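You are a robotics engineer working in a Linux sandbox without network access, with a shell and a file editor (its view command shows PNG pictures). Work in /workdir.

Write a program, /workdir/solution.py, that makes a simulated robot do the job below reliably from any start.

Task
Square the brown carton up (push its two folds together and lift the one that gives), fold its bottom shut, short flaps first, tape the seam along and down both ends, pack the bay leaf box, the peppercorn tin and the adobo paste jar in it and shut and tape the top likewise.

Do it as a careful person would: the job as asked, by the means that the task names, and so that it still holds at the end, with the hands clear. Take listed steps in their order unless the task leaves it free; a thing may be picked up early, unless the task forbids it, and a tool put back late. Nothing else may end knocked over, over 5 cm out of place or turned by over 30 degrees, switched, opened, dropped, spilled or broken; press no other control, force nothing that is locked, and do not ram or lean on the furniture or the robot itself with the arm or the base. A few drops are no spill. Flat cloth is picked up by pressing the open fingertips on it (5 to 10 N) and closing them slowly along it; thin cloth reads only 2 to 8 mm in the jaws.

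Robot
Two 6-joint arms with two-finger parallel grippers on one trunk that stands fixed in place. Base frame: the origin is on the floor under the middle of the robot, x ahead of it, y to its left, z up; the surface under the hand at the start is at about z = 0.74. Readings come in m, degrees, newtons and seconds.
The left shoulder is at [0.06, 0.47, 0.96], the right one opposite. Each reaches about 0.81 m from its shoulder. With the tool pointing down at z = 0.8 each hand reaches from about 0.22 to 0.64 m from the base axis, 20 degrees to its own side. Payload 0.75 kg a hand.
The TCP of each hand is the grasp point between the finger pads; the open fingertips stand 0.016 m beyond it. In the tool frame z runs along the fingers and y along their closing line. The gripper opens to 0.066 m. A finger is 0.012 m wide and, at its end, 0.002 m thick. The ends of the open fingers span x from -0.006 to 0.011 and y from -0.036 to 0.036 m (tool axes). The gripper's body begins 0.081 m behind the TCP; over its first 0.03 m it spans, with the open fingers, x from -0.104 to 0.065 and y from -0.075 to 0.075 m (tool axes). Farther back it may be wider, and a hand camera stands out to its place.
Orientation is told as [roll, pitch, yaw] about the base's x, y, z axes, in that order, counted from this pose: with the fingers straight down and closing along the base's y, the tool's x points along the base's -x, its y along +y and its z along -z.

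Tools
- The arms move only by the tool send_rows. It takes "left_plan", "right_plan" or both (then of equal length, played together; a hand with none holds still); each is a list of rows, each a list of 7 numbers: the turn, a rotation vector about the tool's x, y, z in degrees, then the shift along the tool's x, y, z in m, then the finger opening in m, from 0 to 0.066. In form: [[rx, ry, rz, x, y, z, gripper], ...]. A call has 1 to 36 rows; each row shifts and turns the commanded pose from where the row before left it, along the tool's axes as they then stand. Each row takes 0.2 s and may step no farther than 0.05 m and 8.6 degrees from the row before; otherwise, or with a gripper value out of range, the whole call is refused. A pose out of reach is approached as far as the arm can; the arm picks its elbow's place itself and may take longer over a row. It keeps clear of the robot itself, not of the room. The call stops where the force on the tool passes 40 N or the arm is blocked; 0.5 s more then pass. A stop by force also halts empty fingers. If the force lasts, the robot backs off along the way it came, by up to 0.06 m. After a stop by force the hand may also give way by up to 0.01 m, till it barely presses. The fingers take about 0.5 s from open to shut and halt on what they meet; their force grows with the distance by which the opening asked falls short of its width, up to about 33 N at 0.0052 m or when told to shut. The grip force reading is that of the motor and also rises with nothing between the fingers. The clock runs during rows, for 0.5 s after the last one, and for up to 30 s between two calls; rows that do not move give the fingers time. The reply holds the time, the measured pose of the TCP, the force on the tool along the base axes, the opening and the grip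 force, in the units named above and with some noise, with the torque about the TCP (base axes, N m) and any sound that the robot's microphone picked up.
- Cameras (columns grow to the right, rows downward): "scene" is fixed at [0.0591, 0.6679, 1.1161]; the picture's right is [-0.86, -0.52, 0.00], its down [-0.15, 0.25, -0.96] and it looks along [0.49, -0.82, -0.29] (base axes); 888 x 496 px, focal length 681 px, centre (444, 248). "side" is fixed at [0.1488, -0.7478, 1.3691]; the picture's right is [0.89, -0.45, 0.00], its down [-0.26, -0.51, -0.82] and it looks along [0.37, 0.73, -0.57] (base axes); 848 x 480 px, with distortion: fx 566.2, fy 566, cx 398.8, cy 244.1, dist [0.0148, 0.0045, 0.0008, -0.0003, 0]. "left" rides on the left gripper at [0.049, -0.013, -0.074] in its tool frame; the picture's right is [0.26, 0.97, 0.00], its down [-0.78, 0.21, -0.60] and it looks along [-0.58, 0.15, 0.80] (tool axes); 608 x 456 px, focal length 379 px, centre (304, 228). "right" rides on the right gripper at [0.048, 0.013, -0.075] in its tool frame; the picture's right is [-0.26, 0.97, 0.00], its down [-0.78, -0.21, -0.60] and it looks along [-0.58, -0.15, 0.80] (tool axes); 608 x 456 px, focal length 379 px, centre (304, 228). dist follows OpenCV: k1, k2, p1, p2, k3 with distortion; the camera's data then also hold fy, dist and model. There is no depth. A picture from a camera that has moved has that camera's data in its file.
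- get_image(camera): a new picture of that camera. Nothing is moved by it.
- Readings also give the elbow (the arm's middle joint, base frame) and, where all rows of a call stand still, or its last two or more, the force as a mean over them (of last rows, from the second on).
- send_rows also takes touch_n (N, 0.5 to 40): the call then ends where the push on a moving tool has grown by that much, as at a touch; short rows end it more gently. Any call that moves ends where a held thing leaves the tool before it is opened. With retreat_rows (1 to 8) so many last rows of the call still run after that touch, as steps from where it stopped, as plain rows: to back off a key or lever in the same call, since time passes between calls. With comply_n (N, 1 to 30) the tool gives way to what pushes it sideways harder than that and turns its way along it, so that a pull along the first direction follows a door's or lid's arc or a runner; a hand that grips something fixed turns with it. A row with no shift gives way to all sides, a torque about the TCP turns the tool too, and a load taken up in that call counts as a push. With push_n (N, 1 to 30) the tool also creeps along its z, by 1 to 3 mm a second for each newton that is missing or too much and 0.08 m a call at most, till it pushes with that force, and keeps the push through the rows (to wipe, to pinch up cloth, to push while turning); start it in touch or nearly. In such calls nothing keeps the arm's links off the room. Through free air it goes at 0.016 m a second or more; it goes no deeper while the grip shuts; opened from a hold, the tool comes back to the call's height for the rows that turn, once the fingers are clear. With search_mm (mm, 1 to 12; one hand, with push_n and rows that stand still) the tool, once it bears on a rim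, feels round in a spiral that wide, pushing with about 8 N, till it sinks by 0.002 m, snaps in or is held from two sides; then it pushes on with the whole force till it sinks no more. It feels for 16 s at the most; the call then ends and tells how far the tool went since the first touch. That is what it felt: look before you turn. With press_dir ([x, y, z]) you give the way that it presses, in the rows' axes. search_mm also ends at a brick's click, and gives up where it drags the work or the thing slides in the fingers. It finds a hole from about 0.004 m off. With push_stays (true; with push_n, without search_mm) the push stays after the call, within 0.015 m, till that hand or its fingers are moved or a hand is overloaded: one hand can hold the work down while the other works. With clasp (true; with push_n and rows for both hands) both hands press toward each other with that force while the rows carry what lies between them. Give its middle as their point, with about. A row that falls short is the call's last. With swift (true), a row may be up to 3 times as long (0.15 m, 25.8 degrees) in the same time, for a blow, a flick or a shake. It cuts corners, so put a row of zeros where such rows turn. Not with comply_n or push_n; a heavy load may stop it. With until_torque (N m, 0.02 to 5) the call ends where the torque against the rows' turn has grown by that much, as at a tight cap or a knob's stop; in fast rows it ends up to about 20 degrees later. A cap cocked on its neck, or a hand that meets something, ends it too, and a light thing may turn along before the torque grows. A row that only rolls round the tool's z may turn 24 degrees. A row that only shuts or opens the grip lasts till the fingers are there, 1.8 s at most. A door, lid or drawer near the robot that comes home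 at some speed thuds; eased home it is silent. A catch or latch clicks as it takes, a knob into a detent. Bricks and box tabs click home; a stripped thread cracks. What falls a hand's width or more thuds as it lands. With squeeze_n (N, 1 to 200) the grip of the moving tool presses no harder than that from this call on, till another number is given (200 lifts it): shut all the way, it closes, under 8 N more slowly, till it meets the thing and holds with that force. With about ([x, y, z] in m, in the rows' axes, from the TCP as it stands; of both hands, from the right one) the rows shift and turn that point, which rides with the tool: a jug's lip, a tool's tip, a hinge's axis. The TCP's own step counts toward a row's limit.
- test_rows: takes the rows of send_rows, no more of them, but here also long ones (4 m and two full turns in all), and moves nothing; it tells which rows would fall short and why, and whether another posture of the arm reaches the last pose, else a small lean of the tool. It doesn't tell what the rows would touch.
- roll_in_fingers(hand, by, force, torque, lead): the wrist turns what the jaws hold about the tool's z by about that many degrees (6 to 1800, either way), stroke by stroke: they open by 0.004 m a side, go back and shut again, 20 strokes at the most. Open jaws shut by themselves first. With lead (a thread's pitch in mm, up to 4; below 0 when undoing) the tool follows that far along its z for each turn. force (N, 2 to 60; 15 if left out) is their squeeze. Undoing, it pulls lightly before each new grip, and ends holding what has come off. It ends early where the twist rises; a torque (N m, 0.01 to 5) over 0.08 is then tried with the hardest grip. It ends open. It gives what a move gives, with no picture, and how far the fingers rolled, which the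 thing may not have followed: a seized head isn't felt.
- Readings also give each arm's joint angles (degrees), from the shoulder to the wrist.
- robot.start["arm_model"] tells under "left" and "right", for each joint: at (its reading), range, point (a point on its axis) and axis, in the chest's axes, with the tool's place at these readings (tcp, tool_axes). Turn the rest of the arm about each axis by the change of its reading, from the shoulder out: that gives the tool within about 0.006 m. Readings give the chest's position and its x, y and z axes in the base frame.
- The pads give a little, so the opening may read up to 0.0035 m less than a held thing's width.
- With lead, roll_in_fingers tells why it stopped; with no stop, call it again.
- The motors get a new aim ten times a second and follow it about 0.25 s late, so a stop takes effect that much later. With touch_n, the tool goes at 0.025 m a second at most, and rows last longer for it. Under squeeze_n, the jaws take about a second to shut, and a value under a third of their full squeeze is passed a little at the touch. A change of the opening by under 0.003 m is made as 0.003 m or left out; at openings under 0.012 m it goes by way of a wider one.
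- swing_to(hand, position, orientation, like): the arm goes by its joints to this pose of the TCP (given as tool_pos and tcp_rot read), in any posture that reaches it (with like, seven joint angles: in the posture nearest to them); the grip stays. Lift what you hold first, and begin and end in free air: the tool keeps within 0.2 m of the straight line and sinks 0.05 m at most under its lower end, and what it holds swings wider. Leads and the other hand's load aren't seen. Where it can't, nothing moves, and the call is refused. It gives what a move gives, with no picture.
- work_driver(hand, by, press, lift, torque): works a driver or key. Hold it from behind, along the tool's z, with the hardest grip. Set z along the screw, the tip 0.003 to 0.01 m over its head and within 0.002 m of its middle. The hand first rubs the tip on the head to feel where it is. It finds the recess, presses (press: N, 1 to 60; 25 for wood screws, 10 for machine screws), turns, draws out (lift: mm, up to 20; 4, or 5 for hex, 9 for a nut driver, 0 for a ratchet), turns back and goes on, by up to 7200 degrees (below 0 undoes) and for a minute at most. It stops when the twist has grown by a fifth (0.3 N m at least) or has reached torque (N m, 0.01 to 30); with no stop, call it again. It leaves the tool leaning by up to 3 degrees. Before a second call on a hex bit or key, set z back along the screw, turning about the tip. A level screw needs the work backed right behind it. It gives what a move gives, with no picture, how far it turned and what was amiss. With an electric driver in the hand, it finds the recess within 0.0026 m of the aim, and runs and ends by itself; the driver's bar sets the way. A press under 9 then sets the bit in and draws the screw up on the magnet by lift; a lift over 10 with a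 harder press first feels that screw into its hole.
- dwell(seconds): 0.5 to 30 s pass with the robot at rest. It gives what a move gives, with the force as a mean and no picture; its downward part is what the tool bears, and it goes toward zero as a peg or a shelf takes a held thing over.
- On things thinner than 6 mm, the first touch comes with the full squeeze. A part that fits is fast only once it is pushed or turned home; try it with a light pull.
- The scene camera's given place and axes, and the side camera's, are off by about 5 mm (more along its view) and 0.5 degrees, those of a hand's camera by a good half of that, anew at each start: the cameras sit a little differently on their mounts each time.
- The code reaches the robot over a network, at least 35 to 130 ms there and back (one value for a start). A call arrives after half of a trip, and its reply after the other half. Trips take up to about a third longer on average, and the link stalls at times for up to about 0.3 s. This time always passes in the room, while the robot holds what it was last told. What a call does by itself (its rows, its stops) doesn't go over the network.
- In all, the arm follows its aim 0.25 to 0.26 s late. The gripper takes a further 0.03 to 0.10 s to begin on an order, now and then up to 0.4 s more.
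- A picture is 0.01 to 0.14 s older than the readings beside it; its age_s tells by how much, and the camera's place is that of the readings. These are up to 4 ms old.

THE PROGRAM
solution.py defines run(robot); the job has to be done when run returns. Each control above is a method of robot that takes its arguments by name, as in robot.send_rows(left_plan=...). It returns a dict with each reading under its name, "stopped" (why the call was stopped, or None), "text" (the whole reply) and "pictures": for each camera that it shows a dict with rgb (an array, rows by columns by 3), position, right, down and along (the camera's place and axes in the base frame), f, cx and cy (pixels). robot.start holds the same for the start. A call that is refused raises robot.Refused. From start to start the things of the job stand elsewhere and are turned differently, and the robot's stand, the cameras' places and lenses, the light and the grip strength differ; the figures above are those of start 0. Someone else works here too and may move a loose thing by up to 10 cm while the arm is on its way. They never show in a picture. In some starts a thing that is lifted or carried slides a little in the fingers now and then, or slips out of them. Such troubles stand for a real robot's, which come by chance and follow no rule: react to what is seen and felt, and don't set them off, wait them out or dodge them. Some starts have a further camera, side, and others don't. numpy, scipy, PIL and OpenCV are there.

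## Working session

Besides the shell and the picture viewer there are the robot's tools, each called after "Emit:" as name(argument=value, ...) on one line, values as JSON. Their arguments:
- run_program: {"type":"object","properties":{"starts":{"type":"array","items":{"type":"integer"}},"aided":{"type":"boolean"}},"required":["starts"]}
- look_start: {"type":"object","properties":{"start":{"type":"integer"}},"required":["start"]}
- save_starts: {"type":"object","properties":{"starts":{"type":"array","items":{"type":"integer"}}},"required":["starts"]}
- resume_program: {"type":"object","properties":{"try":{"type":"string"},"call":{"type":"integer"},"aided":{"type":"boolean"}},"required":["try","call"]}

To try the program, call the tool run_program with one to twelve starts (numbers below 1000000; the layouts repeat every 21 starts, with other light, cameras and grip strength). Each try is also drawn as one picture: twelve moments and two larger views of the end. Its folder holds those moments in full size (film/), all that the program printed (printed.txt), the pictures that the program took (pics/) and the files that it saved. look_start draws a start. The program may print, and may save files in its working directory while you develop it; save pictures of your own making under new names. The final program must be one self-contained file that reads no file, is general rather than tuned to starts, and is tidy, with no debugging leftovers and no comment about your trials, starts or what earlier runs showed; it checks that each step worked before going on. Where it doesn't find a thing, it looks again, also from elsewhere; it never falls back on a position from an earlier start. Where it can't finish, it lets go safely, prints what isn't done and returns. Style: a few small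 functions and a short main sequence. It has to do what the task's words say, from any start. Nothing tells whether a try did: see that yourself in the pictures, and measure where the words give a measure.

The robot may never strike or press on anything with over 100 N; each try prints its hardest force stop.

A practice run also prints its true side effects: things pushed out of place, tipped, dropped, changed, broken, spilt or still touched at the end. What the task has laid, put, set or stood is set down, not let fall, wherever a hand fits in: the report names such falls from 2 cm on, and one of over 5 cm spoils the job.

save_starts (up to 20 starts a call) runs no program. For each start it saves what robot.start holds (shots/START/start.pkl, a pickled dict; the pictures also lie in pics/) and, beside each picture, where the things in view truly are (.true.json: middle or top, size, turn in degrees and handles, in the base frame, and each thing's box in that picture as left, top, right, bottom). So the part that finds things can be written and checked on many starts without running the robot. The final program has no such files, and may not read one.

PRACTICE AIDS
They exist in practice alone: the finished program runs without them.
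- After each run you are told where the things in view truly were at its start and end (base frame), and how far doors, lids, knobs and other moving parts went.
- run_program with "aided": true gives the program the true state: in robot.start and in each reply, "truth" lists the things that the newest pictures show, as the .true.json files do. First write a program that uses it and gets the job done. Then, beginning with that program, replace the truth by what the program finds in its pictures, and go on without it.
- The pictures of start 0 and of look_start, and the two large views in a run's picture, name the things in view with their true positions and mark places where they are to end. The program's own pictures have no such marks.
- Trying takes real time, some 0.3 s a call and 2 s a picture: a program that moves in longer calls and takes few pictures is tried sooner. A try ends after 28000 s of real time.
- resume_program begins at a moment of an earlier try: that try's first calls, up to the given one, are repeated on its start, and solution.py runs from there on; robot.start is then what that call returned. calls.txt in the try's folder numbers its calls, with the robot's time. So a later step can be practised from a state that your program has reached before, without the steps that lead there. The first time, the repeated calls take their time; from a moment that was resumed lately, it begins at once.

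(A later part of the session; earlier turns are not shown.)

View /workdir/view/a.png

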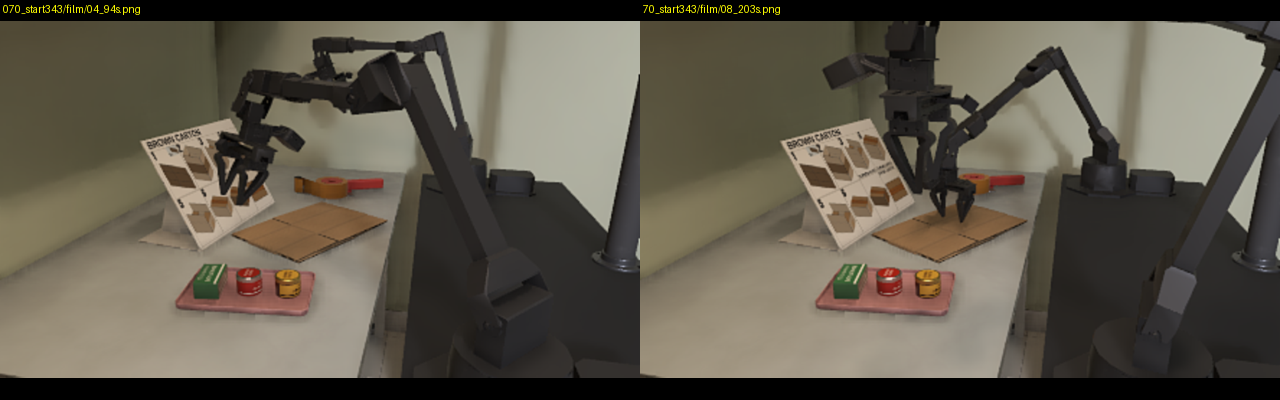

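```bash
cd /workdir && ls && wc -l src/*.py dev/*.py && cat mk.sh
```

```text
calib1.pkl
dev
dry
last
lg
lq
mk.sh
old
pics
runs
shots
solution.py
src
start0
tm
tools
view
   196 src/a_geo.py
   229 src/b_arm.py
   279 src/c_see.py
    42 src/d_survey.py
   149 src/d_things.py
   205 src/e_carton.py
   139 src/f_flaps.py
   108 src/g_tape.py
   167 src/h_plan.py
   125 src/i_pack.py
   273 src/k_job.py
    28 dev/e20.py
    14 dev/e21.py
    14 dev/e22.py
    17 dev/e23.py
    33 dev/f0.py
    91 dev/h2.py
    66 dev/harness.py
    13 dev/t1.py
   121 dev/x1.py
  2309 total
#!/bin/sh
# mk.sh [RESUME_RUN RESUME_NAME] with STOP from the environment
cd /workdir; { cat src/[a-x]_*.py dev/h2.py; if [ -n "$1" ]; then echo "RESUME = ('$1', '$2')"; else echo "RESUME = None"; fi; echo "STOP = '$STOP'"; } > solution.py; python3 -c "import ast;ast.parse(open('solution.py').read())"
```

```bash
cd /workdir && cat src/a_geo.py src/b_arm.py
```

```text
import itertools
import math
from collections import namedtuple

import cv2
import numpy as np
from scipy.ndimage import map_coordinates
from scipy.optimize import least_squares
from scipy.spatial.transform import Rotation

X, Y, Z = np.eye(3)
NONE = np.zeros(3)
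TABLE = 0.74
OPEN = 0.066


class Trouble(Exception):
    """A step cannot be finished."""


# ---------------------------------------------------------------- geometry

def V(*values):
    return np.array(values, float)


def unit(v):
    return np.asarray(v, float) / np.linalg.norm(v)


def spin(vector):
    """Rotation matrix of a rotation vector in radians."""
    return Rotation.from_rotvec(vector).as_matrix()


def turn(axis, degrees):
    return spin(unit(axis) * math.radians(degrees))


def rotvec(R):
    return Rotation.from_matrix(R).as_rotvec()


def angle_between(A, B):
    return math.degrees(math.acos(min(1, max(-1, (np.sum(A * B) - 1) / 2))))


def frame(z, x):
    """Axes whose z is given and whose x is as near to the given one as can be."""
    z = unit(z)
    x = unit(x - z * (x @ z))
    return np.column_stack([x, np.cross(z, x), z])


def rx(a):
    c, s = math.cos(a), math.sin(a)
    return np.array([[1, 0, 0], [0, c, -s], [0, s, c]])


def ry(a):
    c, s = math.cos(a), math.sin(a)
    return np.array([[c, 0, s], [0, 1, 0], [-s, 0, c]])


def rz(a):
    c, s = math.cos(a), math.sin(a)
    return np.array([[c, -s, 0], [s, c, 0], [0, 0, 1]])


def sind(degrees):
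    return math.sin(math.radians(degrees))


def cosd(degrees):
    return math.cos(math.radians(degrees))


def heading(azimuth):
    return V(cosd(azimuth), sind(azimuth), 0)


def bearing(vector):
    return math.degrees(math.atan2(vector[1], vector[0]))


def block(x, y, z):
    return np.array(list(itertools.product(x, y, z)))


def drum(x, y, radius, z):
    return np.array([V(x, y, height) + radius * heading(azimuth) for azimuth in range(0, 360, 15) for height in z])


class Site:
    """A level frame. On the carton, u runs along its length to the right and v away from the robot."""

    def __init__(self, place, yaw):
        self.place, self.yaw, self.axes = np.array(place, float), float(yaw), rz(math.radians(yaw))
        self.u, self.v = self.axes.T[:2]

    def at(self, u, v, z=0):
        return self.place + self.axes @ V(u, v, z)

    def moved(self, u=0, v=0, z=0, yaw=0):
        return Site(self.at(u, v, z), self.yaw + yaw)

    def points(self, local):
        return self.place + local @ self.axes.T

    def near(self, other, distance, degrees):
        return np.linalg.norm(self.place - other.place) < distance and abs(self.yaw - other.yaw) < degrees

    def toward(self, other, share):
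        return Site(self.place + (other.place - self.place) * share, self.yaw + (other.yaw - self.yaw) * share)


# ---------------------------------------------------------------- kinematics

DOWN = np.diag([-1.0, 1.0, -1.0])
SHOULDER = {'left': V(0.06, 0.47, 0.96), 'right': V(0.06, -0.47, 0.96)}
JOINT_SIGNS = {'left': V(-1, 1, 1, -1, 1, -1), 'right': V(1, 1, 1, 1, 1, 1)}
JOINT_MIN = np.radians([-172, -102, 4, -170, -102, -170])
JOINT_MAX = np.radians([172, 68, 175, 170, 123, 170])
STIFFNESS = V(80, 160, 280, 85, 250, 13)
UPPER_ARM, FOREARM, HAND = V(0.06, 0, 0.3), 0.3, 0.1997
FLANGE = np.array([[0, 0, 1.0], [0, 1, 0], [-1, 0, 0]])


def chain(side, q):
    """The tool's place and axes, and a point on each joint's axis with its direction."""
    R1 = rz(q[0])
    R3 = R1 @ ry(q[1] + q[2] - math.pi / 2)
    R4 = R3 @ rx(q[3])
    R6 = R4 @ ry(q[4]) @ rx(q[5])
    shoulder = SHOULDER[side]
    elbow = shoulder + R1 @ ry(q[1]) @ UPPER_ARM
    wrist = elbow + R3[:, 0] * FOREARM
    points = np.array([shoulder, shoulder, elbow, wrist, wrist, wrist])
    axes = np.array([Z, R1[:, 1], R1[:, 1], R3[:, 0], R4[:, 1], R6[:, 0]])
    return wrist + R6[:, 0] * HAND, R6 @ FLANGE, points, axes


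def pointing(azimuth, tilt):
    """Tool axes: tilted from straight down toward an azimuth."""
    return rz(math.radians(azimuth)) @ ry(math.radians(-tilt)) @ DOWN


def forward(side, q):
    return chain(side, q)[:2]


def jacobian(side, q):
    p, _, points, axes = chain(side, q)
    return np.vstack([np.cross(axes, p - points).T, axes.T])


def posture(side, p, R, near=None):
    """Joint angles for a pose, with the wrist bent the way nearest to near; None out of reach."""
    d = p - R[:, 2] * HAND - SHOULDER[side]
    span, upper = np.linalg.norm(d), np.linalg.norm(UPPER_ARM)
    if not 0.1 < span < upper + FOREARM - 0.004:
        return None
    crank = math.atan2(UPPER_ARM[0], UPPER_ARM[2])
    rise = math.acos((upper ** 2 + span ** 2 - FOREARM ** 2) / (2 * upper * span))
    bend = math.acos((span ** 2 - upper ** 2 - FOREARM ** 2) / (2 * upper * FOREARM))
    arm = [math.atan2(d[1], d[0]), math.atan2(math.hypot(d[0], d[1]), d[2]) - rise - crank, bend + crank]
    M = (rz(arm[0]) @ ry(arm[1] + arm[2] - math.pi / 2)).T @ R @ FLANGE.T
    ways = [V(*arm, math.atan2(s * M[1, 0], -s * M[2, 0]), s * math.acos(min(1, max(-1, M[0, 0]))),
              math.atan2(s * M[0, 1], s * M[0, 2])) for s in (1, -1)]
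    return ways[0] if near is None else min(ways, key=lambda way: np.abs(way - near).sum())


def inverse(side, p, R, near=None):
    """Likewise, but None also beyond the joints' limits."""
    q = posture(side, p, R, near)
    return q if q is not None and np.all(q > JOINT_MIN) and np.all(q < JOINT_MAX) else None


def refine(side, q, p, R):
    """Joint angles close to q that agree with a finely measured pose."""
    p0, R0 = forward(side, q)
    J = jacobian(side, q) * V(1, 1, 1, 0.1, 0.1, 0.1)[:, None]
    return q + np.linalg.solve(J.T @ J + 1e-4 * np.eye(6), J.T @ np.r_[p - p0, 0.1 * rotvec(R @ R0.T)])


def lag(side, q, way):
    """How far the soft joints stay behind their aim: sag under the links' weight, and friction."""
    _, R, points, axes = chain(side, q)
    load = np.zeros(6)
    for joint, centre, mass in ((1, points[1:3].mean(0), 0.8), (2, points[2:4].mean(0), 0.75),
                                (5, points[3] + 0.09 * R[:, 2], 0.7)):
        load[:joint + 1] += (axes * np.cross(centre - points, -9.81 * mass * Z)).sum(1)[:joint + 1]
    friction = V(0.1, 0.25 + 0.085 * abs(load[1]), 0.45, 0.33, 0.3, 0.25)
    return np.radians(V(0, 0.13, 0.1, 0.4, 0.35, 0) * load - way * friction)


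# ---------------------------------------------------------------- arms

TIP = V(0.002, 0, 0.016)
EASY_WRIST = V(0, 0, 1.5, 0, 1.5, 0)


def with_tip(point, axes, grip=0, push=NONE, tip=TIP):
    """The pose (place, axes, opening, push) that has a point of the fingers at a point of the room."""
    return point - axes @ tip, axes, grip, push


def raised(pose, height):
    return pose[0] + Z * height, pose[1], pose[2], NONE


def way_out(arm):
    """Poses that take a hand's push off, back it away a little and lift it as far as the arm reaches."""
    p, R = arm.at
    back = p - R[:, 2] * V(0.015, 0.015, 0)
    top = V(*back[:2], max(p[2] + 0.02, min(p[2] + 0.17, 1.05)))
    for _ in range(20):
        if np.linalg.norm(top - R[:, 2] * HAND - SHOULDER[arm.side]) > 0.57:
            top = top + 0.01 * unit((SHOULDER[arm.side] - top) * V(1, 1, 0))
    return [(point, R, arm.grip, NONE) for point in (back, top)]


class Arm:
    """One arm. Poses are true ones: the errors of the readings are allowed for."""

    def __init__(self, side, reply):
        self.side = side
        self.errors = np.zeros(12)      # joint offsets, then shift and turn of the camera on its mount
        self.grey = np.zeros(2)         # the tint that the table has in its camera
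        self.way = np.zeros(6)          # the direction in which each joint last moved
        self.trim = np.zeros(6)         # how much each joint was measured to lag beyond the model
        self.grip, self.push = OPEN, np.zeros(3)
        self.load = (0.0, np.zeros(3))  # mass in the hand, and its centre in the tool's frame
        self.lever = np.zeros(3)        # where the push acts, in the tool's frame
        self.read(reply)
        self.aim = (forward(side, self.reading)[0] + V(0.001, 0, 0.0055), DOWN)
        self.target = self.reading.copy()

    def read(self, reply):
        get = lambda name: np.array(reply[f'{self.side}_{name}'], float)
        q = np.radians(np.delete(get('joint angles'), 2)) * JOINT_SIGNS[self.side]
        R = Rotation.from_euler('xyz', get('tcp_rot'), degrees=True).as_matrix() @ DOWN
        self.reading = refine(self.side, q, get('tool_pos'), R)
        self.force, self.opening = get('wrist_force'), float(get('opening'))

    @property
    def at(self):
        return forward(self.side, self.reading + self.errors[:6])

    @property
    def goal(self):
        return forward(self.side, self.target + self.errors[:6])

    @property
    def pose(self):
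        return (*self.goal, self.grip, self.push)

    def point(self, local):
        """Where a point of the tool is."""
        p, R = self.at
        return p + R @ local

    def solve(self, p, R, near=None):
        q = inverse(self.side, p, R, self.target + self.errors[:6] if near is None else near)
        if q is None:
            raise Trouble(f'the {self.side} hand cannot reach {np.round(p, 3)}')
        return q

    def strain(self):
        """How far the soft joints give under the hand's push and load."""
        weight, R = 9.81 * self.load[0] * Z, self.goal[1]
        wrench = np.r_[self.push + weight, np.cross(R @ self.load[1], weight) + np.cross(R @ self.lever, self.push)]
        return jacobian(self.side, self.target).T @ wrench / STIFFNESS

    def command(self):
        return forward(self.side, self.target - lag(self.side, self.target, self.way) - self.trim + self.strain())

    def row(self, p, R, grip, push):
        """The row that takes the commanded pose to where it must be for the hand to push so at p, R."""
        q = self.solve(p, R) - self.errors[:6]
        self.way = np.clip(self.way + (q - self.target) / math.radians(0.4), -1, 1)
        self.target, self.grip, self.push = q, grip, push
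        (p, R), (p0, R0) = self.command(), self.aim
        twist, shift = np.degrees(rotvec(R0.T @ R)), R0.T @ (p - p0)
        twist *= min(1, 8.5 / (np.linalg.norm(twist) + 1e-9))
        shift *= min(1, 0.049 / (np.linalg.norm(shift) + 1e-9))
        self.aim = (p0 + R0 @ shift, R0 @ spin(np.radians(twist)))
        return [float(value) for value in (*twist, *shift, grip)]

    def compliance(self):
        """How far the hand gives to a force, as a matrix."""
        J = jacobian(self.side, self.target)[:3]
        return J / STIFFNESS @ J.T

    def miss(self):
        return self.goal[0] - self.at[0]

    def halted(self):
        """After a stop the commanded pose is the measured one."""
        self.target, self.push = self.reading.copy(), np.zeros(3)
        self.trim[:] = 0
        self.aim = self.command()

    def line(self, *keys, step=0.03, after=None):
        """Poses along straight lines through keys (place, axes, opening, push); None keeps a value."""
        poses = list(after or [])
        for key in keys:
            p0, R0, _, f0 = last = poses[-1] if poses else self.pose
            p1, R1, grip, f1 = (old if new is None else new for new, old in zip((*key, None, None, None), last))
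            twist = rotvec(R0.T @ R1)
            n = math.ceil(max(np.linalg.norm(p1 - p0) / step, angle_between(R0, R1) / 6.5,
                              np.linalg.norm(f1 - f0) / 4, 1) - 1e-6)
            poses += [(p0 + (p1 - p0) * t, R0 @ spin(twist * t), grip, f0 + (f1 - f0) * t)
                      for t in np.arange(1, n + 1) / n]
        return poses

    def swing(self, p, R, grip, near):
        """Poses along an even move of the joints; where the wrist passes through straight, it moves alone."""
        first, last = self.target + self.errors[:6], self.solve(p, R, near)
        keys = [first, last]
        if first[4] * last[4] < 0:
            straight = first + (last - first) * first[4] / (first[4] - last[4])
            keys[1:1] = [straight + np.eye(6)[4] * np.clip(q[4], -0.23, 0.15) for q in (first, last)]
        poses = []
        for q0, q1 in zip(keys, keys[1:]):
            fine = [forward(self.side, q0 + (q1 - q0) * t) for t in np.linspace(0, 1, 21)]
            pace = max(max(np.linalg.norm(a[0] - b[0]) / 0.035, angle_between(a[1], b[1]) / 7)
                       for a, b in zip(fine, fine[1:]))
            n = max(1, math.ceil(pace * 20), math.ceil(np.abs(q1 - q0).max() / 0.2))
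            poses += [(*forward(self.side, q0 + (q1 - q0) * i / n), grip, NONE) for i in range(1, n + 1)]
        return poses


class Rig:
    """Both arms and their cameras."""

    def __init__(self, robot):
        self.robot = robot
        self.arms = self.left, self.right = Arm('left', robot.start), Arm('right', robot.start)
        self.heard = ''

    def move(self, left=None, right=None, **options):
        """Plays lists of poses."""
        paths = {arm: path for arm, path in ((self.left, left), (self.right, right)) if path}
        count = max(map(len, paths.values()))
        for first in range(0, count, 36):
            rows = range(first, min(count, first + 36))
            plans = {arm.side + '_plan': [arm.row(*path[min(i, len(path) - 1)]) for i in rows]
                     for arm, path in paths.items()}
            reply = self.robot.send_rows(**plans, **options)
            self.left.read(reply)
            self.right.read(reply)
            self.heard = reply.get('heard', '')
            if reply['stopped']:
                for arm in paths:
                    arm.halted()
                raise Trouble(reply['stopped'])

    def go(self, left, right, step=0.03):
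        """Moves each hand that is given a pose there along a straight line."""
        self.move(*[pose and arm.line(pose, step=step) for arm, pose in zip(self.arms, (left, right))])

    def travel(self, left, right, near=(EASY_WRIST, EASY_WRIST)):
        """Swings each hand that is given a pose there through free air, and sees that it arrives."""
        paths = [pose and arm.swing(*pose[:3], like) for arm, pose, like in zip(self.arms, (left, right), near)]
        self.move(*paths)
        for arm, path in zip(self.arms, paths):
            if path and (np.abs(arm.reading - arm.target).max() > 0.2 or np.linalg.norm(arm.miss()) > 0.02):
                say('    REPOSTURE', arm.side, np.degrees(arm.reading - arm.target).round())
                self.anchor(arm)

    def anchor(self, arm):
        """Gives an arm its commanded pose and posture outright, where rows only add to the last."""
        p, R = arm.command()
        try:
            reply = self.robot.swing_to(
                hand=arm.side, position=p.tolist(),
                orientation=Rotation.from_matrix(R @ DOWN).as_euler('xyz', degrees=True).tolist(),
                like=np.insert(np.degrees(arm.target * JOINT_SIGNS[arm.side]), 2, 0).tolist())
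        except self.robot.Refused as refusal:
            raise Trouble(f'the {arm.side} arm cannot swing: {refusal}') from None
        arm.aim = p, R
        arm.read(reply)

    def follow(self, hands, angles, strength=1.15):
        """Bends a flap by the poses hands(angle, strength), and adapts the strength to how the flap keeps up."""
        for angle in angles:
            pushes = [strong[3] - weak[3] for weak, strong in zip(hands(angle, 0), hands(angle, 1))]
            for _ in range(3):
                self.go(*hands(angle, strength), 0.007)
                behind = sum(push @ arm.miss() for arm, push in zip(self.arms, pushes))
                give = sum(push @ arm.compliance() @ push for arm, push in zip(self.arms, pushes))
                show(f'follow {angle} k{strength:.2f} lag{1000 * behind / np.linalg.norm(pushes, axis=1).max():.0f}')
                strength = np.clip(strength + np.clip(0.6 * behind / give, -0.25, 0.2), 0.5, 1.9)
                if behind < 0.007 * np.linalg.norm(pushes, axis=1).max():
                    break
        return strength

    def one(self, arm, path, **options):
        self.move(**{arm.side: path}, **options)

    def wait(self, seconds):
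        reply = self.robot.dwell(seconds=seconds)
        for arm in self.arms:
            arm.read(reply)

    def settle(self, *arms, within=0.0015):
        """Corrects hands in free air till they are where they were sent."""
        for _ in range(3):
            again = {}
            for arm in arms:
                if np.linalg.norm(arm.miss()) > within:
                    miss = arm.reading - arm.target
                    wrong = np.abs(miss) > np.radians([0.08, 0.08, 0.08, 0.3, 0.15, 0.6])
                    arm.trim += miss * wrong
                    arm.way[wrong] = -np.sign(miss[wrong])
                    again[arm.side] = [arm.pose]
            if not again:
                break
            self.move(**again)

    def look(self, arm):
        return View(arm, self.robot.get_image(camera=arm.side)['pictures'][arm.side])
```

```bash
cd /workdir && cat src/d_survey.py src/d_things.py src/h_plan.py
```

```text
PARKED = {'left': V(0.33, 0.42, 1.08), 'right': V(0.33, -0.56, 1.08)}
CALIBRATION_VIEWS = {
    'right': [((0.40, -0.06, 1.05), 160), ((0.24, -0.19, 1.07), 40), ((0.26, -0.03, 1.05), -70),
              ((0.30, -0.54, 1.03), -40), ((0.34, -0.52, 1.02), -140)],
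    'left': [((0.22, 0.06, 1.08), 50), ((0.45, 0.07, 1.02), 60), ((0.27, 0.02, 1.04), -70),
             ((0.36, -0.07, 1.05), 180), ((0.48, 0.22, 1.03), -100)]}


def send(rig, arm, pose):
    rig.travel(*[pose if other is arm else None for other in rig.arms])


def park(rig, arm):
    send(rig, arm, (PARKED[arm.side], DOWN, OPEN))


def view_from(rig, arm, eye, spot, roll=0):
    send(rig, arm, looking(arm.side, V(*eye), spot, roll))
    return rig.look(arm)


def calibrate(rig):
    """Finds the flat carton, and from several views of it the errors of both arms. Returns its site and the views."""
    park(rig, rig.left)
    for y in (-0.24, -0.05, -0.42, -0.24):
        rough = spot_flat(view_from(rig, rig.right, (0.3, y, 1.17), V(0.42, y, TABLE), 90))
        if not rough:
            continue
        views = []
        for arm in (rig.right, rig.left):
            own = [view_from(rig, arm, eye, rough.at(0.07, 0), roll) for eye, roll in CALIBRATION_VIEWS[arm.side]]
            arm.grey = np.median([view.commonest((-0.12, -0.05), (0.2, 0.3)) for view in own], axis=0)
            views += own
            park(rig, arm)
        sightings = [(view, found) for view in views if (found := locate_camera(view))]
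        errors, flat, misfits = adjust(sightings, rough)
        say('    misfits', misfits.round(1), errors)
        if (misfits < 10).sum() >= 7:
            for arm in rig.arms:
                arm.errors = errors[arm.side]
            return flat, views
    raise Trouble('the flat carton was not found')


# ---------------------------------------------------------------- finding things

END, SIDE_WALL = 0.1135, 0.0785                  # from the carton's middle to the outside of its walls
MIDDLE = {'lying': 0.0785, 'inverted': 0.126, 'upright': 0.054}    # height of its middle over the table
RIM = 0.051                                      # from its middle to the creases of the flaps

# Hues from and to and least strength, against the table's tint; the pixels of print that are bridged.
Colour = namedtuple('Colour', 'low high least bridge', defaults=[0])
CARD = Colour(35, 85, 0.17)

# bodies: the parts that have the colour; hull: half length, half width, rounding and height; period: of its yaw
Kind = namedtuple('Kind', 'name colour bodies hull period')
BAY = Kind('bay leaf box', Colour(115, 165, 0.07, 6), [block((-0.045, 0.045), (-0.025, 0.025), [0.04])],
           (0.045, 0.025, 0, 0.04), 180)
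TIN = Kind('peppercorn tin', Colour(-8, 22, 0.5), [drum(0, 0, 0.022, [0.044])], (0, 0, 0.0265, 0.045), 0)
JAR = Kind('adobo paste jar', Colour(64, 92, 0.5), [drum(0, 0, 0.025, (0.036, 0.044))], (0, 0, 0.0265, 0.045), 0)
TRAY = Kind('tray', Colour(-25, 22, 0.16), [block((-0.085, 0.085), (-0.13, 0.13), (0, 0.013))], (0.07, 0.115, 0.015, 0.014), 180)
GUN = Kind('tape gun', Colour(-8, 76, 0.55), [drum(0.036, 0.01, 0.054, (0.005, 0.053)),
                                         block((-0.153, -0.026), (-0.028, -0.007), (0.014, 0.044))],
           (0.124, 0.033, 0.03, 0.06), 360)
FLAT = Kind('flat carton', CARD, [block((-0.184, 0.184), (-0.125, 0.125), (0.001, 0.01))], (0.185, 0.127, 0, 0.013), 180)
BOX = Kind('carton', CARD, None, (END, SIDE_WALL, 0.005, 0.185), 180)


def refit(views, kind, rough):
    """The site near a rough one at which a thing's outline is seen, or None."""
    site = lambda x: Site(V(x[0], x[1], TABLE), x[2])
    x, share, _ = fit_outline(views, kind.colour, lambda x: [site(x).points(body) for body in kind.bodies],
                              (*rough.place[:2], rough.yaw), (0.02, 0.02, 15 * (kind.period > 0)))
    told(kind, site(x), f'share {share:.2f} views {len(views)}')
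    return site(x) if share > 0.35 else None


def find(views, kind, middle, size):
    """The rough site of a thing within a square round a middle, or None."""
    height = TABLE + np.vstack(kind.bodies)[:, 2].max()
    plans, grids = zip(*[view.from_above(view.marks(kind.colour), height, middle, size, 0.004) for view in views])
    plan = sum(plans) / np.maximum(1, sum(np.abs(plan) for plan in plans))
    score, rough = best_match(plan, grids[0], kind.bodies, range(-180, kind.period - 179, 10), 0.012)
    say('      found', kind.name, '%.2f' % score) if score < 0.45 else None
    return rough if score > 0.2 else None


def look_for(rig, arm, kind, near):
    """Finds a thing from two sides above its last site; failing that, from higher up and from round about."""
    views = []
    for du, dv, height in ((0, 0, 0), (0, 0, 0), (0, 0, 0.1), (0, 0.12, 0.1), (0, -0.12, 0.1), (-0.12, 0, 0.1), (0.12, 0, 0.1)):
        spot = near.place + V(du, dv, 0.03)
        away = bearing(spot - SHOULDER[arm.side])
        eye = spot + Z * (0.29 + height + min(kind.hull[0], 0.08)) - 0.08 * heading(away + 55 * (-1) ** len(views))
        views.append(view_from(rig, arm, eye, spot, away))
        rough = len(views) > 1 and find(views[-2:], kind, spot, 0.16 + kind.hull[0])
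        if rough and (site := refit(views[-2:], kind, rough)):
            return site
    raise Trouble(f'the {kind.name} was not found')


def hover_over(rig, arm, kind, site, pose):
    """Brings the hand to a pose over a thing, and sees from there that the thing is still where it was."""
    rig.one(arm, arm.line(pose))
    seen = refit([rig.look(arm)], kind, site)
    if not seen or not seen.near(site, 0.015, 10):
        raise Trouble(f'the {kind.name} has moved')
    return seen


# Angles of the left, right, near and far flap.
STANDING, SHORT_IN, NEAR_IN, AJAR, SHUT = (0, 0, 0, 0), (66, 66, 0, 0), (87, 87, 45, 0), (87, 87, 50, 50), (90, 90, 90, 90)


class Carton(namedtuple('Carton', 'site lie flaps open_below skew')):
    """The carton as it is, or may be: flaps are the upper ones, and skew is 90 when it is flat."""

    @property
    def rim(self):
        return self.site.moved(z=MIDDLE[self.lie] + RIM)

    def but(self, **changes):
        return self._replace(**changes)

    def bodies(self):
        """The corners of the walls and of each flap that stands out from them."""
        bodies = [block((-END, END), (-SIDE_WALL, SIDE_WALL), (-RIM - 0.001, RIM + 0.001))]
        for azimuth, angle in zip((0, 180, 90, -90), self.flaps):
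            half, reach, sunk = (0.108, 0.0765, 0) if azimuth % 180 else (0.073, 0.1115, 0.003)
            for side, fold in [(1, angle)] + [(-1, 0)] * self.open_below:
                flap = block((-0.002, 0.0015), (-half, half), (0, FLAP)) @ ry(math.radians(fold)).T
                bodies.append(Site(NONE, azimuth).points(flap + V(-reach, 0, RIM - sunk)) * V(1, 1, side))
        if self.lie == 'lying':
            rise = V(sind(self.skew), 0, cosd(self.skew))
            shape, middle = np.array([X, -rise, Y]), Z * BOARD + rise * WIDE / 2
        else:
            shape, middle = np.array([X, heading(90 - self.skew), Z]), Z * MIDDLE[self.lie]
        return [self.site.points(body @ shape + middle) for body in bodies]


def carton_views(rig, arms, carton):
    """Pictures of the carton from above its left and its right end."""
    eyes = {rig.left: V(-0.09, 0.2, 0.36), rig.right: V(-0.05, -0.22, 0.36)}
    spot = carton.site.at(0, 0, MIDDLE[carton.lie] + 0.02)
    rig.travel(*[arm in arms and looking(arm.side, spot + eyes[arm], spot, bearing(-eyes[arm])) for arm in rig.arms])
    return [rig.look(arm) for arm in arms]


def fit_carton(views, guess):
    """How well the pictures bear a guess out (pixels, and share of the outline), and the guess with its site and skew refined."""
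    at = lambda x: guess.but(site=Site(V(x[0], x[1], TABLE), x[2]), skew=x[3])
    loose = guess.open_below * (15 if guess.lie == 'lying' else 0.7)
    x, share, pixels = fit_outline(views, CARD, lambda x: at(x).but(flaps=x[4:]).bodies(),
                                   (*guess.site.place[:2], guess.site.yaw, guess.skew, *guess.flaps),
                                   (0.05, 0.05, 20, loose, *[0.1 if guess.flaps == SHUT else 8] * 4))
    FITS.append(f'{guess.lie[:3]}/{guess.site.yaw:.0f}/{x[3]:.1f}/{"/".join("%.0f" % a for a in x[4:])} {share:.2f} {pixels / 1000:.1f}k')
    return pixels, share, at(x)


def slot_width(view, rim):
    """How wide the dark slot between the long flaps is."""
    points = rim.points(block(np.linspace(-0.02, 0.02, 9), np.arange(-0.04, 0.04, 0.001), [0.002]))
    light = np.median(sample(view.rgb.mean(2), view.pixels(points)).reshape(9, -1), axis=0)
    return 0.001 * (light < 0.5 * np.percentile(light, 80)).sum()


def bare_length(view, rim, line):
    """How much of a line on the carton, in steps of 4 mm, has the colour of the card beside it: no tape."""
    warmth = view.tint(0.5).sum(2)
    along = lambda v: sample(warmth, view.pixels(rim.points(np.array(line) + Y * v)))
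    card = np.median([along(v) for v in (-0.04, -0.035, 0.035, 0.04)])
    contrast = np.min([np.max([np.abs(along(side * v) - card) for v in (0.007, 0.011, 0.015)], axis=0) for side in (-1, 1)], axis=0)
    say('      contrast %.2f' % card, (contrast * 100).astype(int))
    return 0.004 * (contrast < 0.18).sum()


def is_taped(rig, above, rim):
    """Whether tape is seen all along the right half of the seam, and down the end wall below it."""
    aside = view_from(rig, rig.right, rim.at(0.33, 0, 0.17), rim.at(END, 0, -0.01), rim.yaw + 180)
    seam = bare_length(above, rim, [(u, 0, 0.003) for u in np.arange(0, 0.106, 0.004)])
    wall = bare_length(aside, rim, [(END, 0, -z) for z in np.arange(0.008, 0.035, 0.004)])
    say('    tape gaps', seam, wall)
    return seam < 0.01 and wall < 0.006


def bare_depth(view, middle):
    """How far ahead the table is bare behind a point, short of anything coloured that stands there."""
    plan, grid = view.from_above(view.marks(Colour(-180, 180, 0.13)), TABLE, middle, 0.2, 0.004)
    strip = plan[:, np.abs(grid[0, :, 1] - middle[1]) < 0.085]
    taken = ((strip >= 0).mean(1) > 0.15) & (grid[:, 0, 0] > middle[0])
    return grid[taken, 0, 0].min(initial=middle[0] + 0.2) - 0.045


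# ---------------------------------------------------------------- choosing where to work

HAND_POINTS = np.vstack([block(*[np.linspace(low, high, 2 + int((high - low) / 0.035)) for low, high in part]) for part in (
    ((-0.017, 0.027), (-0.075, 0.075), (-0.1, -0.076)), ((0.027, 0.068), (-0.035, 0.035), (-0.095, -0.073)),
    ((-0.04, 0.035), (-0.035, 0.035), (-0.23, -0.1)), ((-0.12, -0.063), (-0.045, 0.045), (-0.142, -0.1)))])
FLAT_RIM = flat_outline()[0][::3] * V(1, 1, 0)


def rim_points(kind):
    """Points round the foot of a thing."""
    *half, radius, _ = kind.hull
    steps = block(np.linspace(-1, 1, 9), (-1, 1), [0]), block((-1, 1), np.linspace(-1, 1, 9), [0])
    return np.array([step * V(*half, 0) + radius * unit(step) for step in np.vstack(steps)])


def over(value, limit, scale):
    return (max(0.0, value - limit) / scale) ** 2


class Room:
    """Where the things stand, and between which distances from the robot there is known to be bare table."""

    def __init__(self, front, back):
        self.front, self.back, self.things = front, back, {}

    def note(self, kind, site):
        self.things[kind.name] = (kind, site)
        return site

    def site(self, kind):
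        return self.things[kind.name][1]

    def gap(self, points, without=()):
        """The least distance from points to a thing; below zero within one."""
        least = 1.0
        for kind, site in self.things.values():
            if not any(kind is other for other in without):
                *half, radius, top = kind.hull
                local = (points - site.place) @ site.axes
                beyond = np.abs(local[:, :2]) - half
                side = np.linalg.norm(np.maximum(beyond, 0), axis=1) + np.minimum(beyond.max(1), 0) - radius
                up = local[:, 2] - top
                least = min(least, np.where(np.minimum(side, up) > 0, np.hypot(side, up), np.maximum(side, up)).min())
        return least

    def crowding(self, points, without=()):
        """A cost that grows as a thing's foot comes near other things or the back of the table."""
        return over(-self.gap(points, without), -0.022, 0.008) + over(points[:, 0].max(), self.back - 0.005, 0.008)

    def strain(self, side, pose, without=(), margin=0.018):
        """A cost that grows as a hand nears the end of its reach, a straight wrist, the robot's own frame or a thing."""
        p, R, grip = pose[:3]
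        wrist = p - R[:, 2] * HAND
        span, q = np.linalg.norm(wrist - SHOULDER[side]), posture(side, p, R)
        hand = p + np.vstack([HAND_POINTS, *finger_points(grip)]) @ R.T
        joints = 30 if q is None else over(0.3, q[4], 0.05) + over(q[1], JOINT_MAX[1] - 0.06, 0.02)
        return (joints + over(span, 0.568, 0.008) + over(0.2, span, 0.02)
                + over(np.interp(wrist[2], (0.91, 0.97), (0.17, 0.14)), wrist[0], 0.015) * (side == 'left')
                + over(-self.gap(hand, without), -margin, 0.008))

    def strains(self, pairs, without=()):
        return [self.strain(side, pose, without) for pair in pairs for side, pose in zip(SHOULDER, pair)]


def best_site(costs, liked, seeds, leeway=V(0.05, 0.05, 10), present=None):
    """The site with the least sum of costs, and otherwise nearest to one that is liked; the present one if that will do."""
    site = lambda x: Site(liked.place + V(x[0], x[1], 0), liked.yaw + x[2])
    score = lambda x: -sum(costs(site(x))) - np.sum((x / leeway) ** 2)
    x = max((climb(score, V(*seed), V(0.03, 0.03, 8)) for seed in seeds), key=score)
    say('    site', site(x).place[:2].round(3), '%.0f' % site(x).yaw, 'cost %.1f' % -score(x), {i: round(float(c), 1) for i, c in enumerate(costs(site(x))) if c > 0.5}, present and 'present %.1f' % -score(V(*(present.place - liked.place)[:2], present.yaw - liked.yaw)) or '')
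    if present and score(V(*(present.place - liked.place)[:2], present.yaw - liked.yaw)) > score(x) - 1.5:
        return present
    return site(x)


SEEDS = [(0, 0, 0), (-0.06, -0.03, 0), (0.03, -0.02, -15), (0, -0.05, 20)]
HOME = Site(V(0.41, -0.18, TABLE), -98)


def squaring_site(room, start, without=()):
    """Where both hands get at the flat carton's folds and can clasp it once it is open; it is slid there, then swivelled."""
    def costs(flat):
        pairs = [(at_left_fold(flat, 0.008), at_right_fold(flat, 0, gap=0.015)),
                 (at_left_fold(flat, 0.018, 0.002, 38), at_right_fold(flat, 138)),
                 tumbling(flat.moved(u=-0.008), UPEND, False, 0.02)]
        slid = swivelled(flat, start.yaw - flat.yaw)
        return [*room.strains(pairs, without), over(0.36, flat.place[0], 0.01), 1.5 * (abs(flat.yaw - start.yaw) > 0.1),
                *[room.crowding(site.points(FLAT_RIM), without) for site in (start.toward(slid, 0.6), slid, flat)]]
    seeds = [(0, -0.03, start.yaw + 95), (-0.03, -0.07, start.yaw + 95), *SEEDS]
    return best_site(costs, Site(V(0.4, -0.11, TABLE), -95), seeds, V(0.05, 0.05, 20), start)


def swivelling_site(room, start, goal):
    """Where on its way to a goal the flat carton can be swivelled."""
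    degrees = goal.yaw - start.yaw

    def costs(flat):
        pose = swivelling(flat, degrees, 0, 0.015)
        return [room.strain('right', pose), over(0.19, pose[0][0], 0.01),
                *[room.crowding(swivelled(flat, degrees * share).points(FLAT_RIM)) for share in (0, 0.5, 1)]]
    return best_site(costs, swivelled(goal, -degrees), SEEDS[:1], V(0.02, 0.02, 0.01))


def folding_poses(rim):
    return [(left_on_short(rim, 80), right_on_short(rim, -rim.u, -18)), (left_on_near(rim, -30), wedging(rim, -0.12, OPEN)),
            (left_on_near(rim, 72), wedging(rim, 0, OPEN)), (bracing(rim, 0.02), right_on_far(rim, -10))]


def taping_poses(rim):
    return [(holding(rim), rolling(rim, u, 0.07)) for u in (0.2, -0.02)]


def closing_site(room, carton, without, present=None):
    """Where the upper flaps can be shut and taped."""
    def costs(box):
        rim = carton.but(site=box).rim
        pairs = taping_poses(rim) + ([] if carton.flaps == SHUT else folding_poses(rim))
        return [*room.strains(pairs, without), room.crowding(box.points(rim_points(BOX)), without)]
    return best_site(costs, HOME, SEEDS, V(0.06, 0.06, 10), present)


def landing_site(room, how, liked, free):
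    """Where near a liked site a tumble can end, with some free space between the carton and other things."""
    def costs(box):
        foot = box.points(rim_points(BOX))
        return [*room.strains([tumbling(box, how, True, gap) for gap in (0, 0.035)], [GUN]), room.crowding(foot, [GUN]),
                over(-room.gap(foot, [GUN]), -free, 0.015)]
    return best_site(costs, liked, SEEDS[:1], V(0.04, 0.05, 8))


def lying_site(room):
    def costs(box):
        pairs = [tumbling(box, LAY_BACK, True, 0.02), tumbling(box, STAND_UP, False, 0.02)]
        return [*room.strains(pairs, [GUN]), room.crowding(box.points(block((-END, 0, END), (-0.055, 0.127), [0])), [GUN])]
    return best_site(costs, HOME, SEEDS)


def turning_site(room, carton):
    """Where the carton can be turned end for end."""
    def costs(box):
        stages = (-130, 180), (-130, 270), (-220, 270), (-220, 360)
        pairs = [steering(carton.but(site=Site(box.place, yaw)).rim, wall, 0.015) for yaw, wall in stages]
        circle = box.points(drum(0, 0, math.hypot(END, SIDE_WALL), [0]))
        return [*room.strains(pairs, [GUN, BOX]), room.crowding(circle, [GUN, BOX])]
    return best_site(costs, HOME, SEEDS[:2], V(0.06, 0.06, 90), carton.site)


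def shifting(room, carton, goal):
    """The tumble without a turn that takes the carton to a goal, clasped as near to its middle as the arms allow."""
    def cost(how):
        pairs = [tumbling(site, how, False, gap) for site in (carton.site, goal) for gap in (0, 0.02)]
        return sum(room.strains(pairs, [GUN, BOX])) + (how.offset[1] / 0.02) ** 2
    return min((Tumble(carton.lie, carton.lie, 0, V(0, v, 0.034), -14) for v in np.linspace(-0.04, 0.04, 9)), key=cost)


def parking_site(room, home, flat, boxes):
    """Where near its home the gun is out of the way of the flat carton and the right hand."""
    poses = [at_right_fold(flat, 0, gap=0.015)] + [tumbling(box, how, done, 0.03)[1] for box, how, done in boxes]

    def costs(gun):
        alone = Room(room.front, room.back)
        alone.note(GUN, gun)
        return [*[alone.strain('right', pose, margin=0.022) for pose in poses], over(home.place[1] - gun.place[1], 0.19, 0.005),
                over(-alone.gap(flat.points(FLAT_RIM)), -0.03, 0.008), alone.strain('right', raised(pivoting(gun, 44), 0.07), [GUN])]
    return best_site(costs, home, [(0, 0, 0), (0, -0.18, 0)], V(0.02, 0.1, 5))
```

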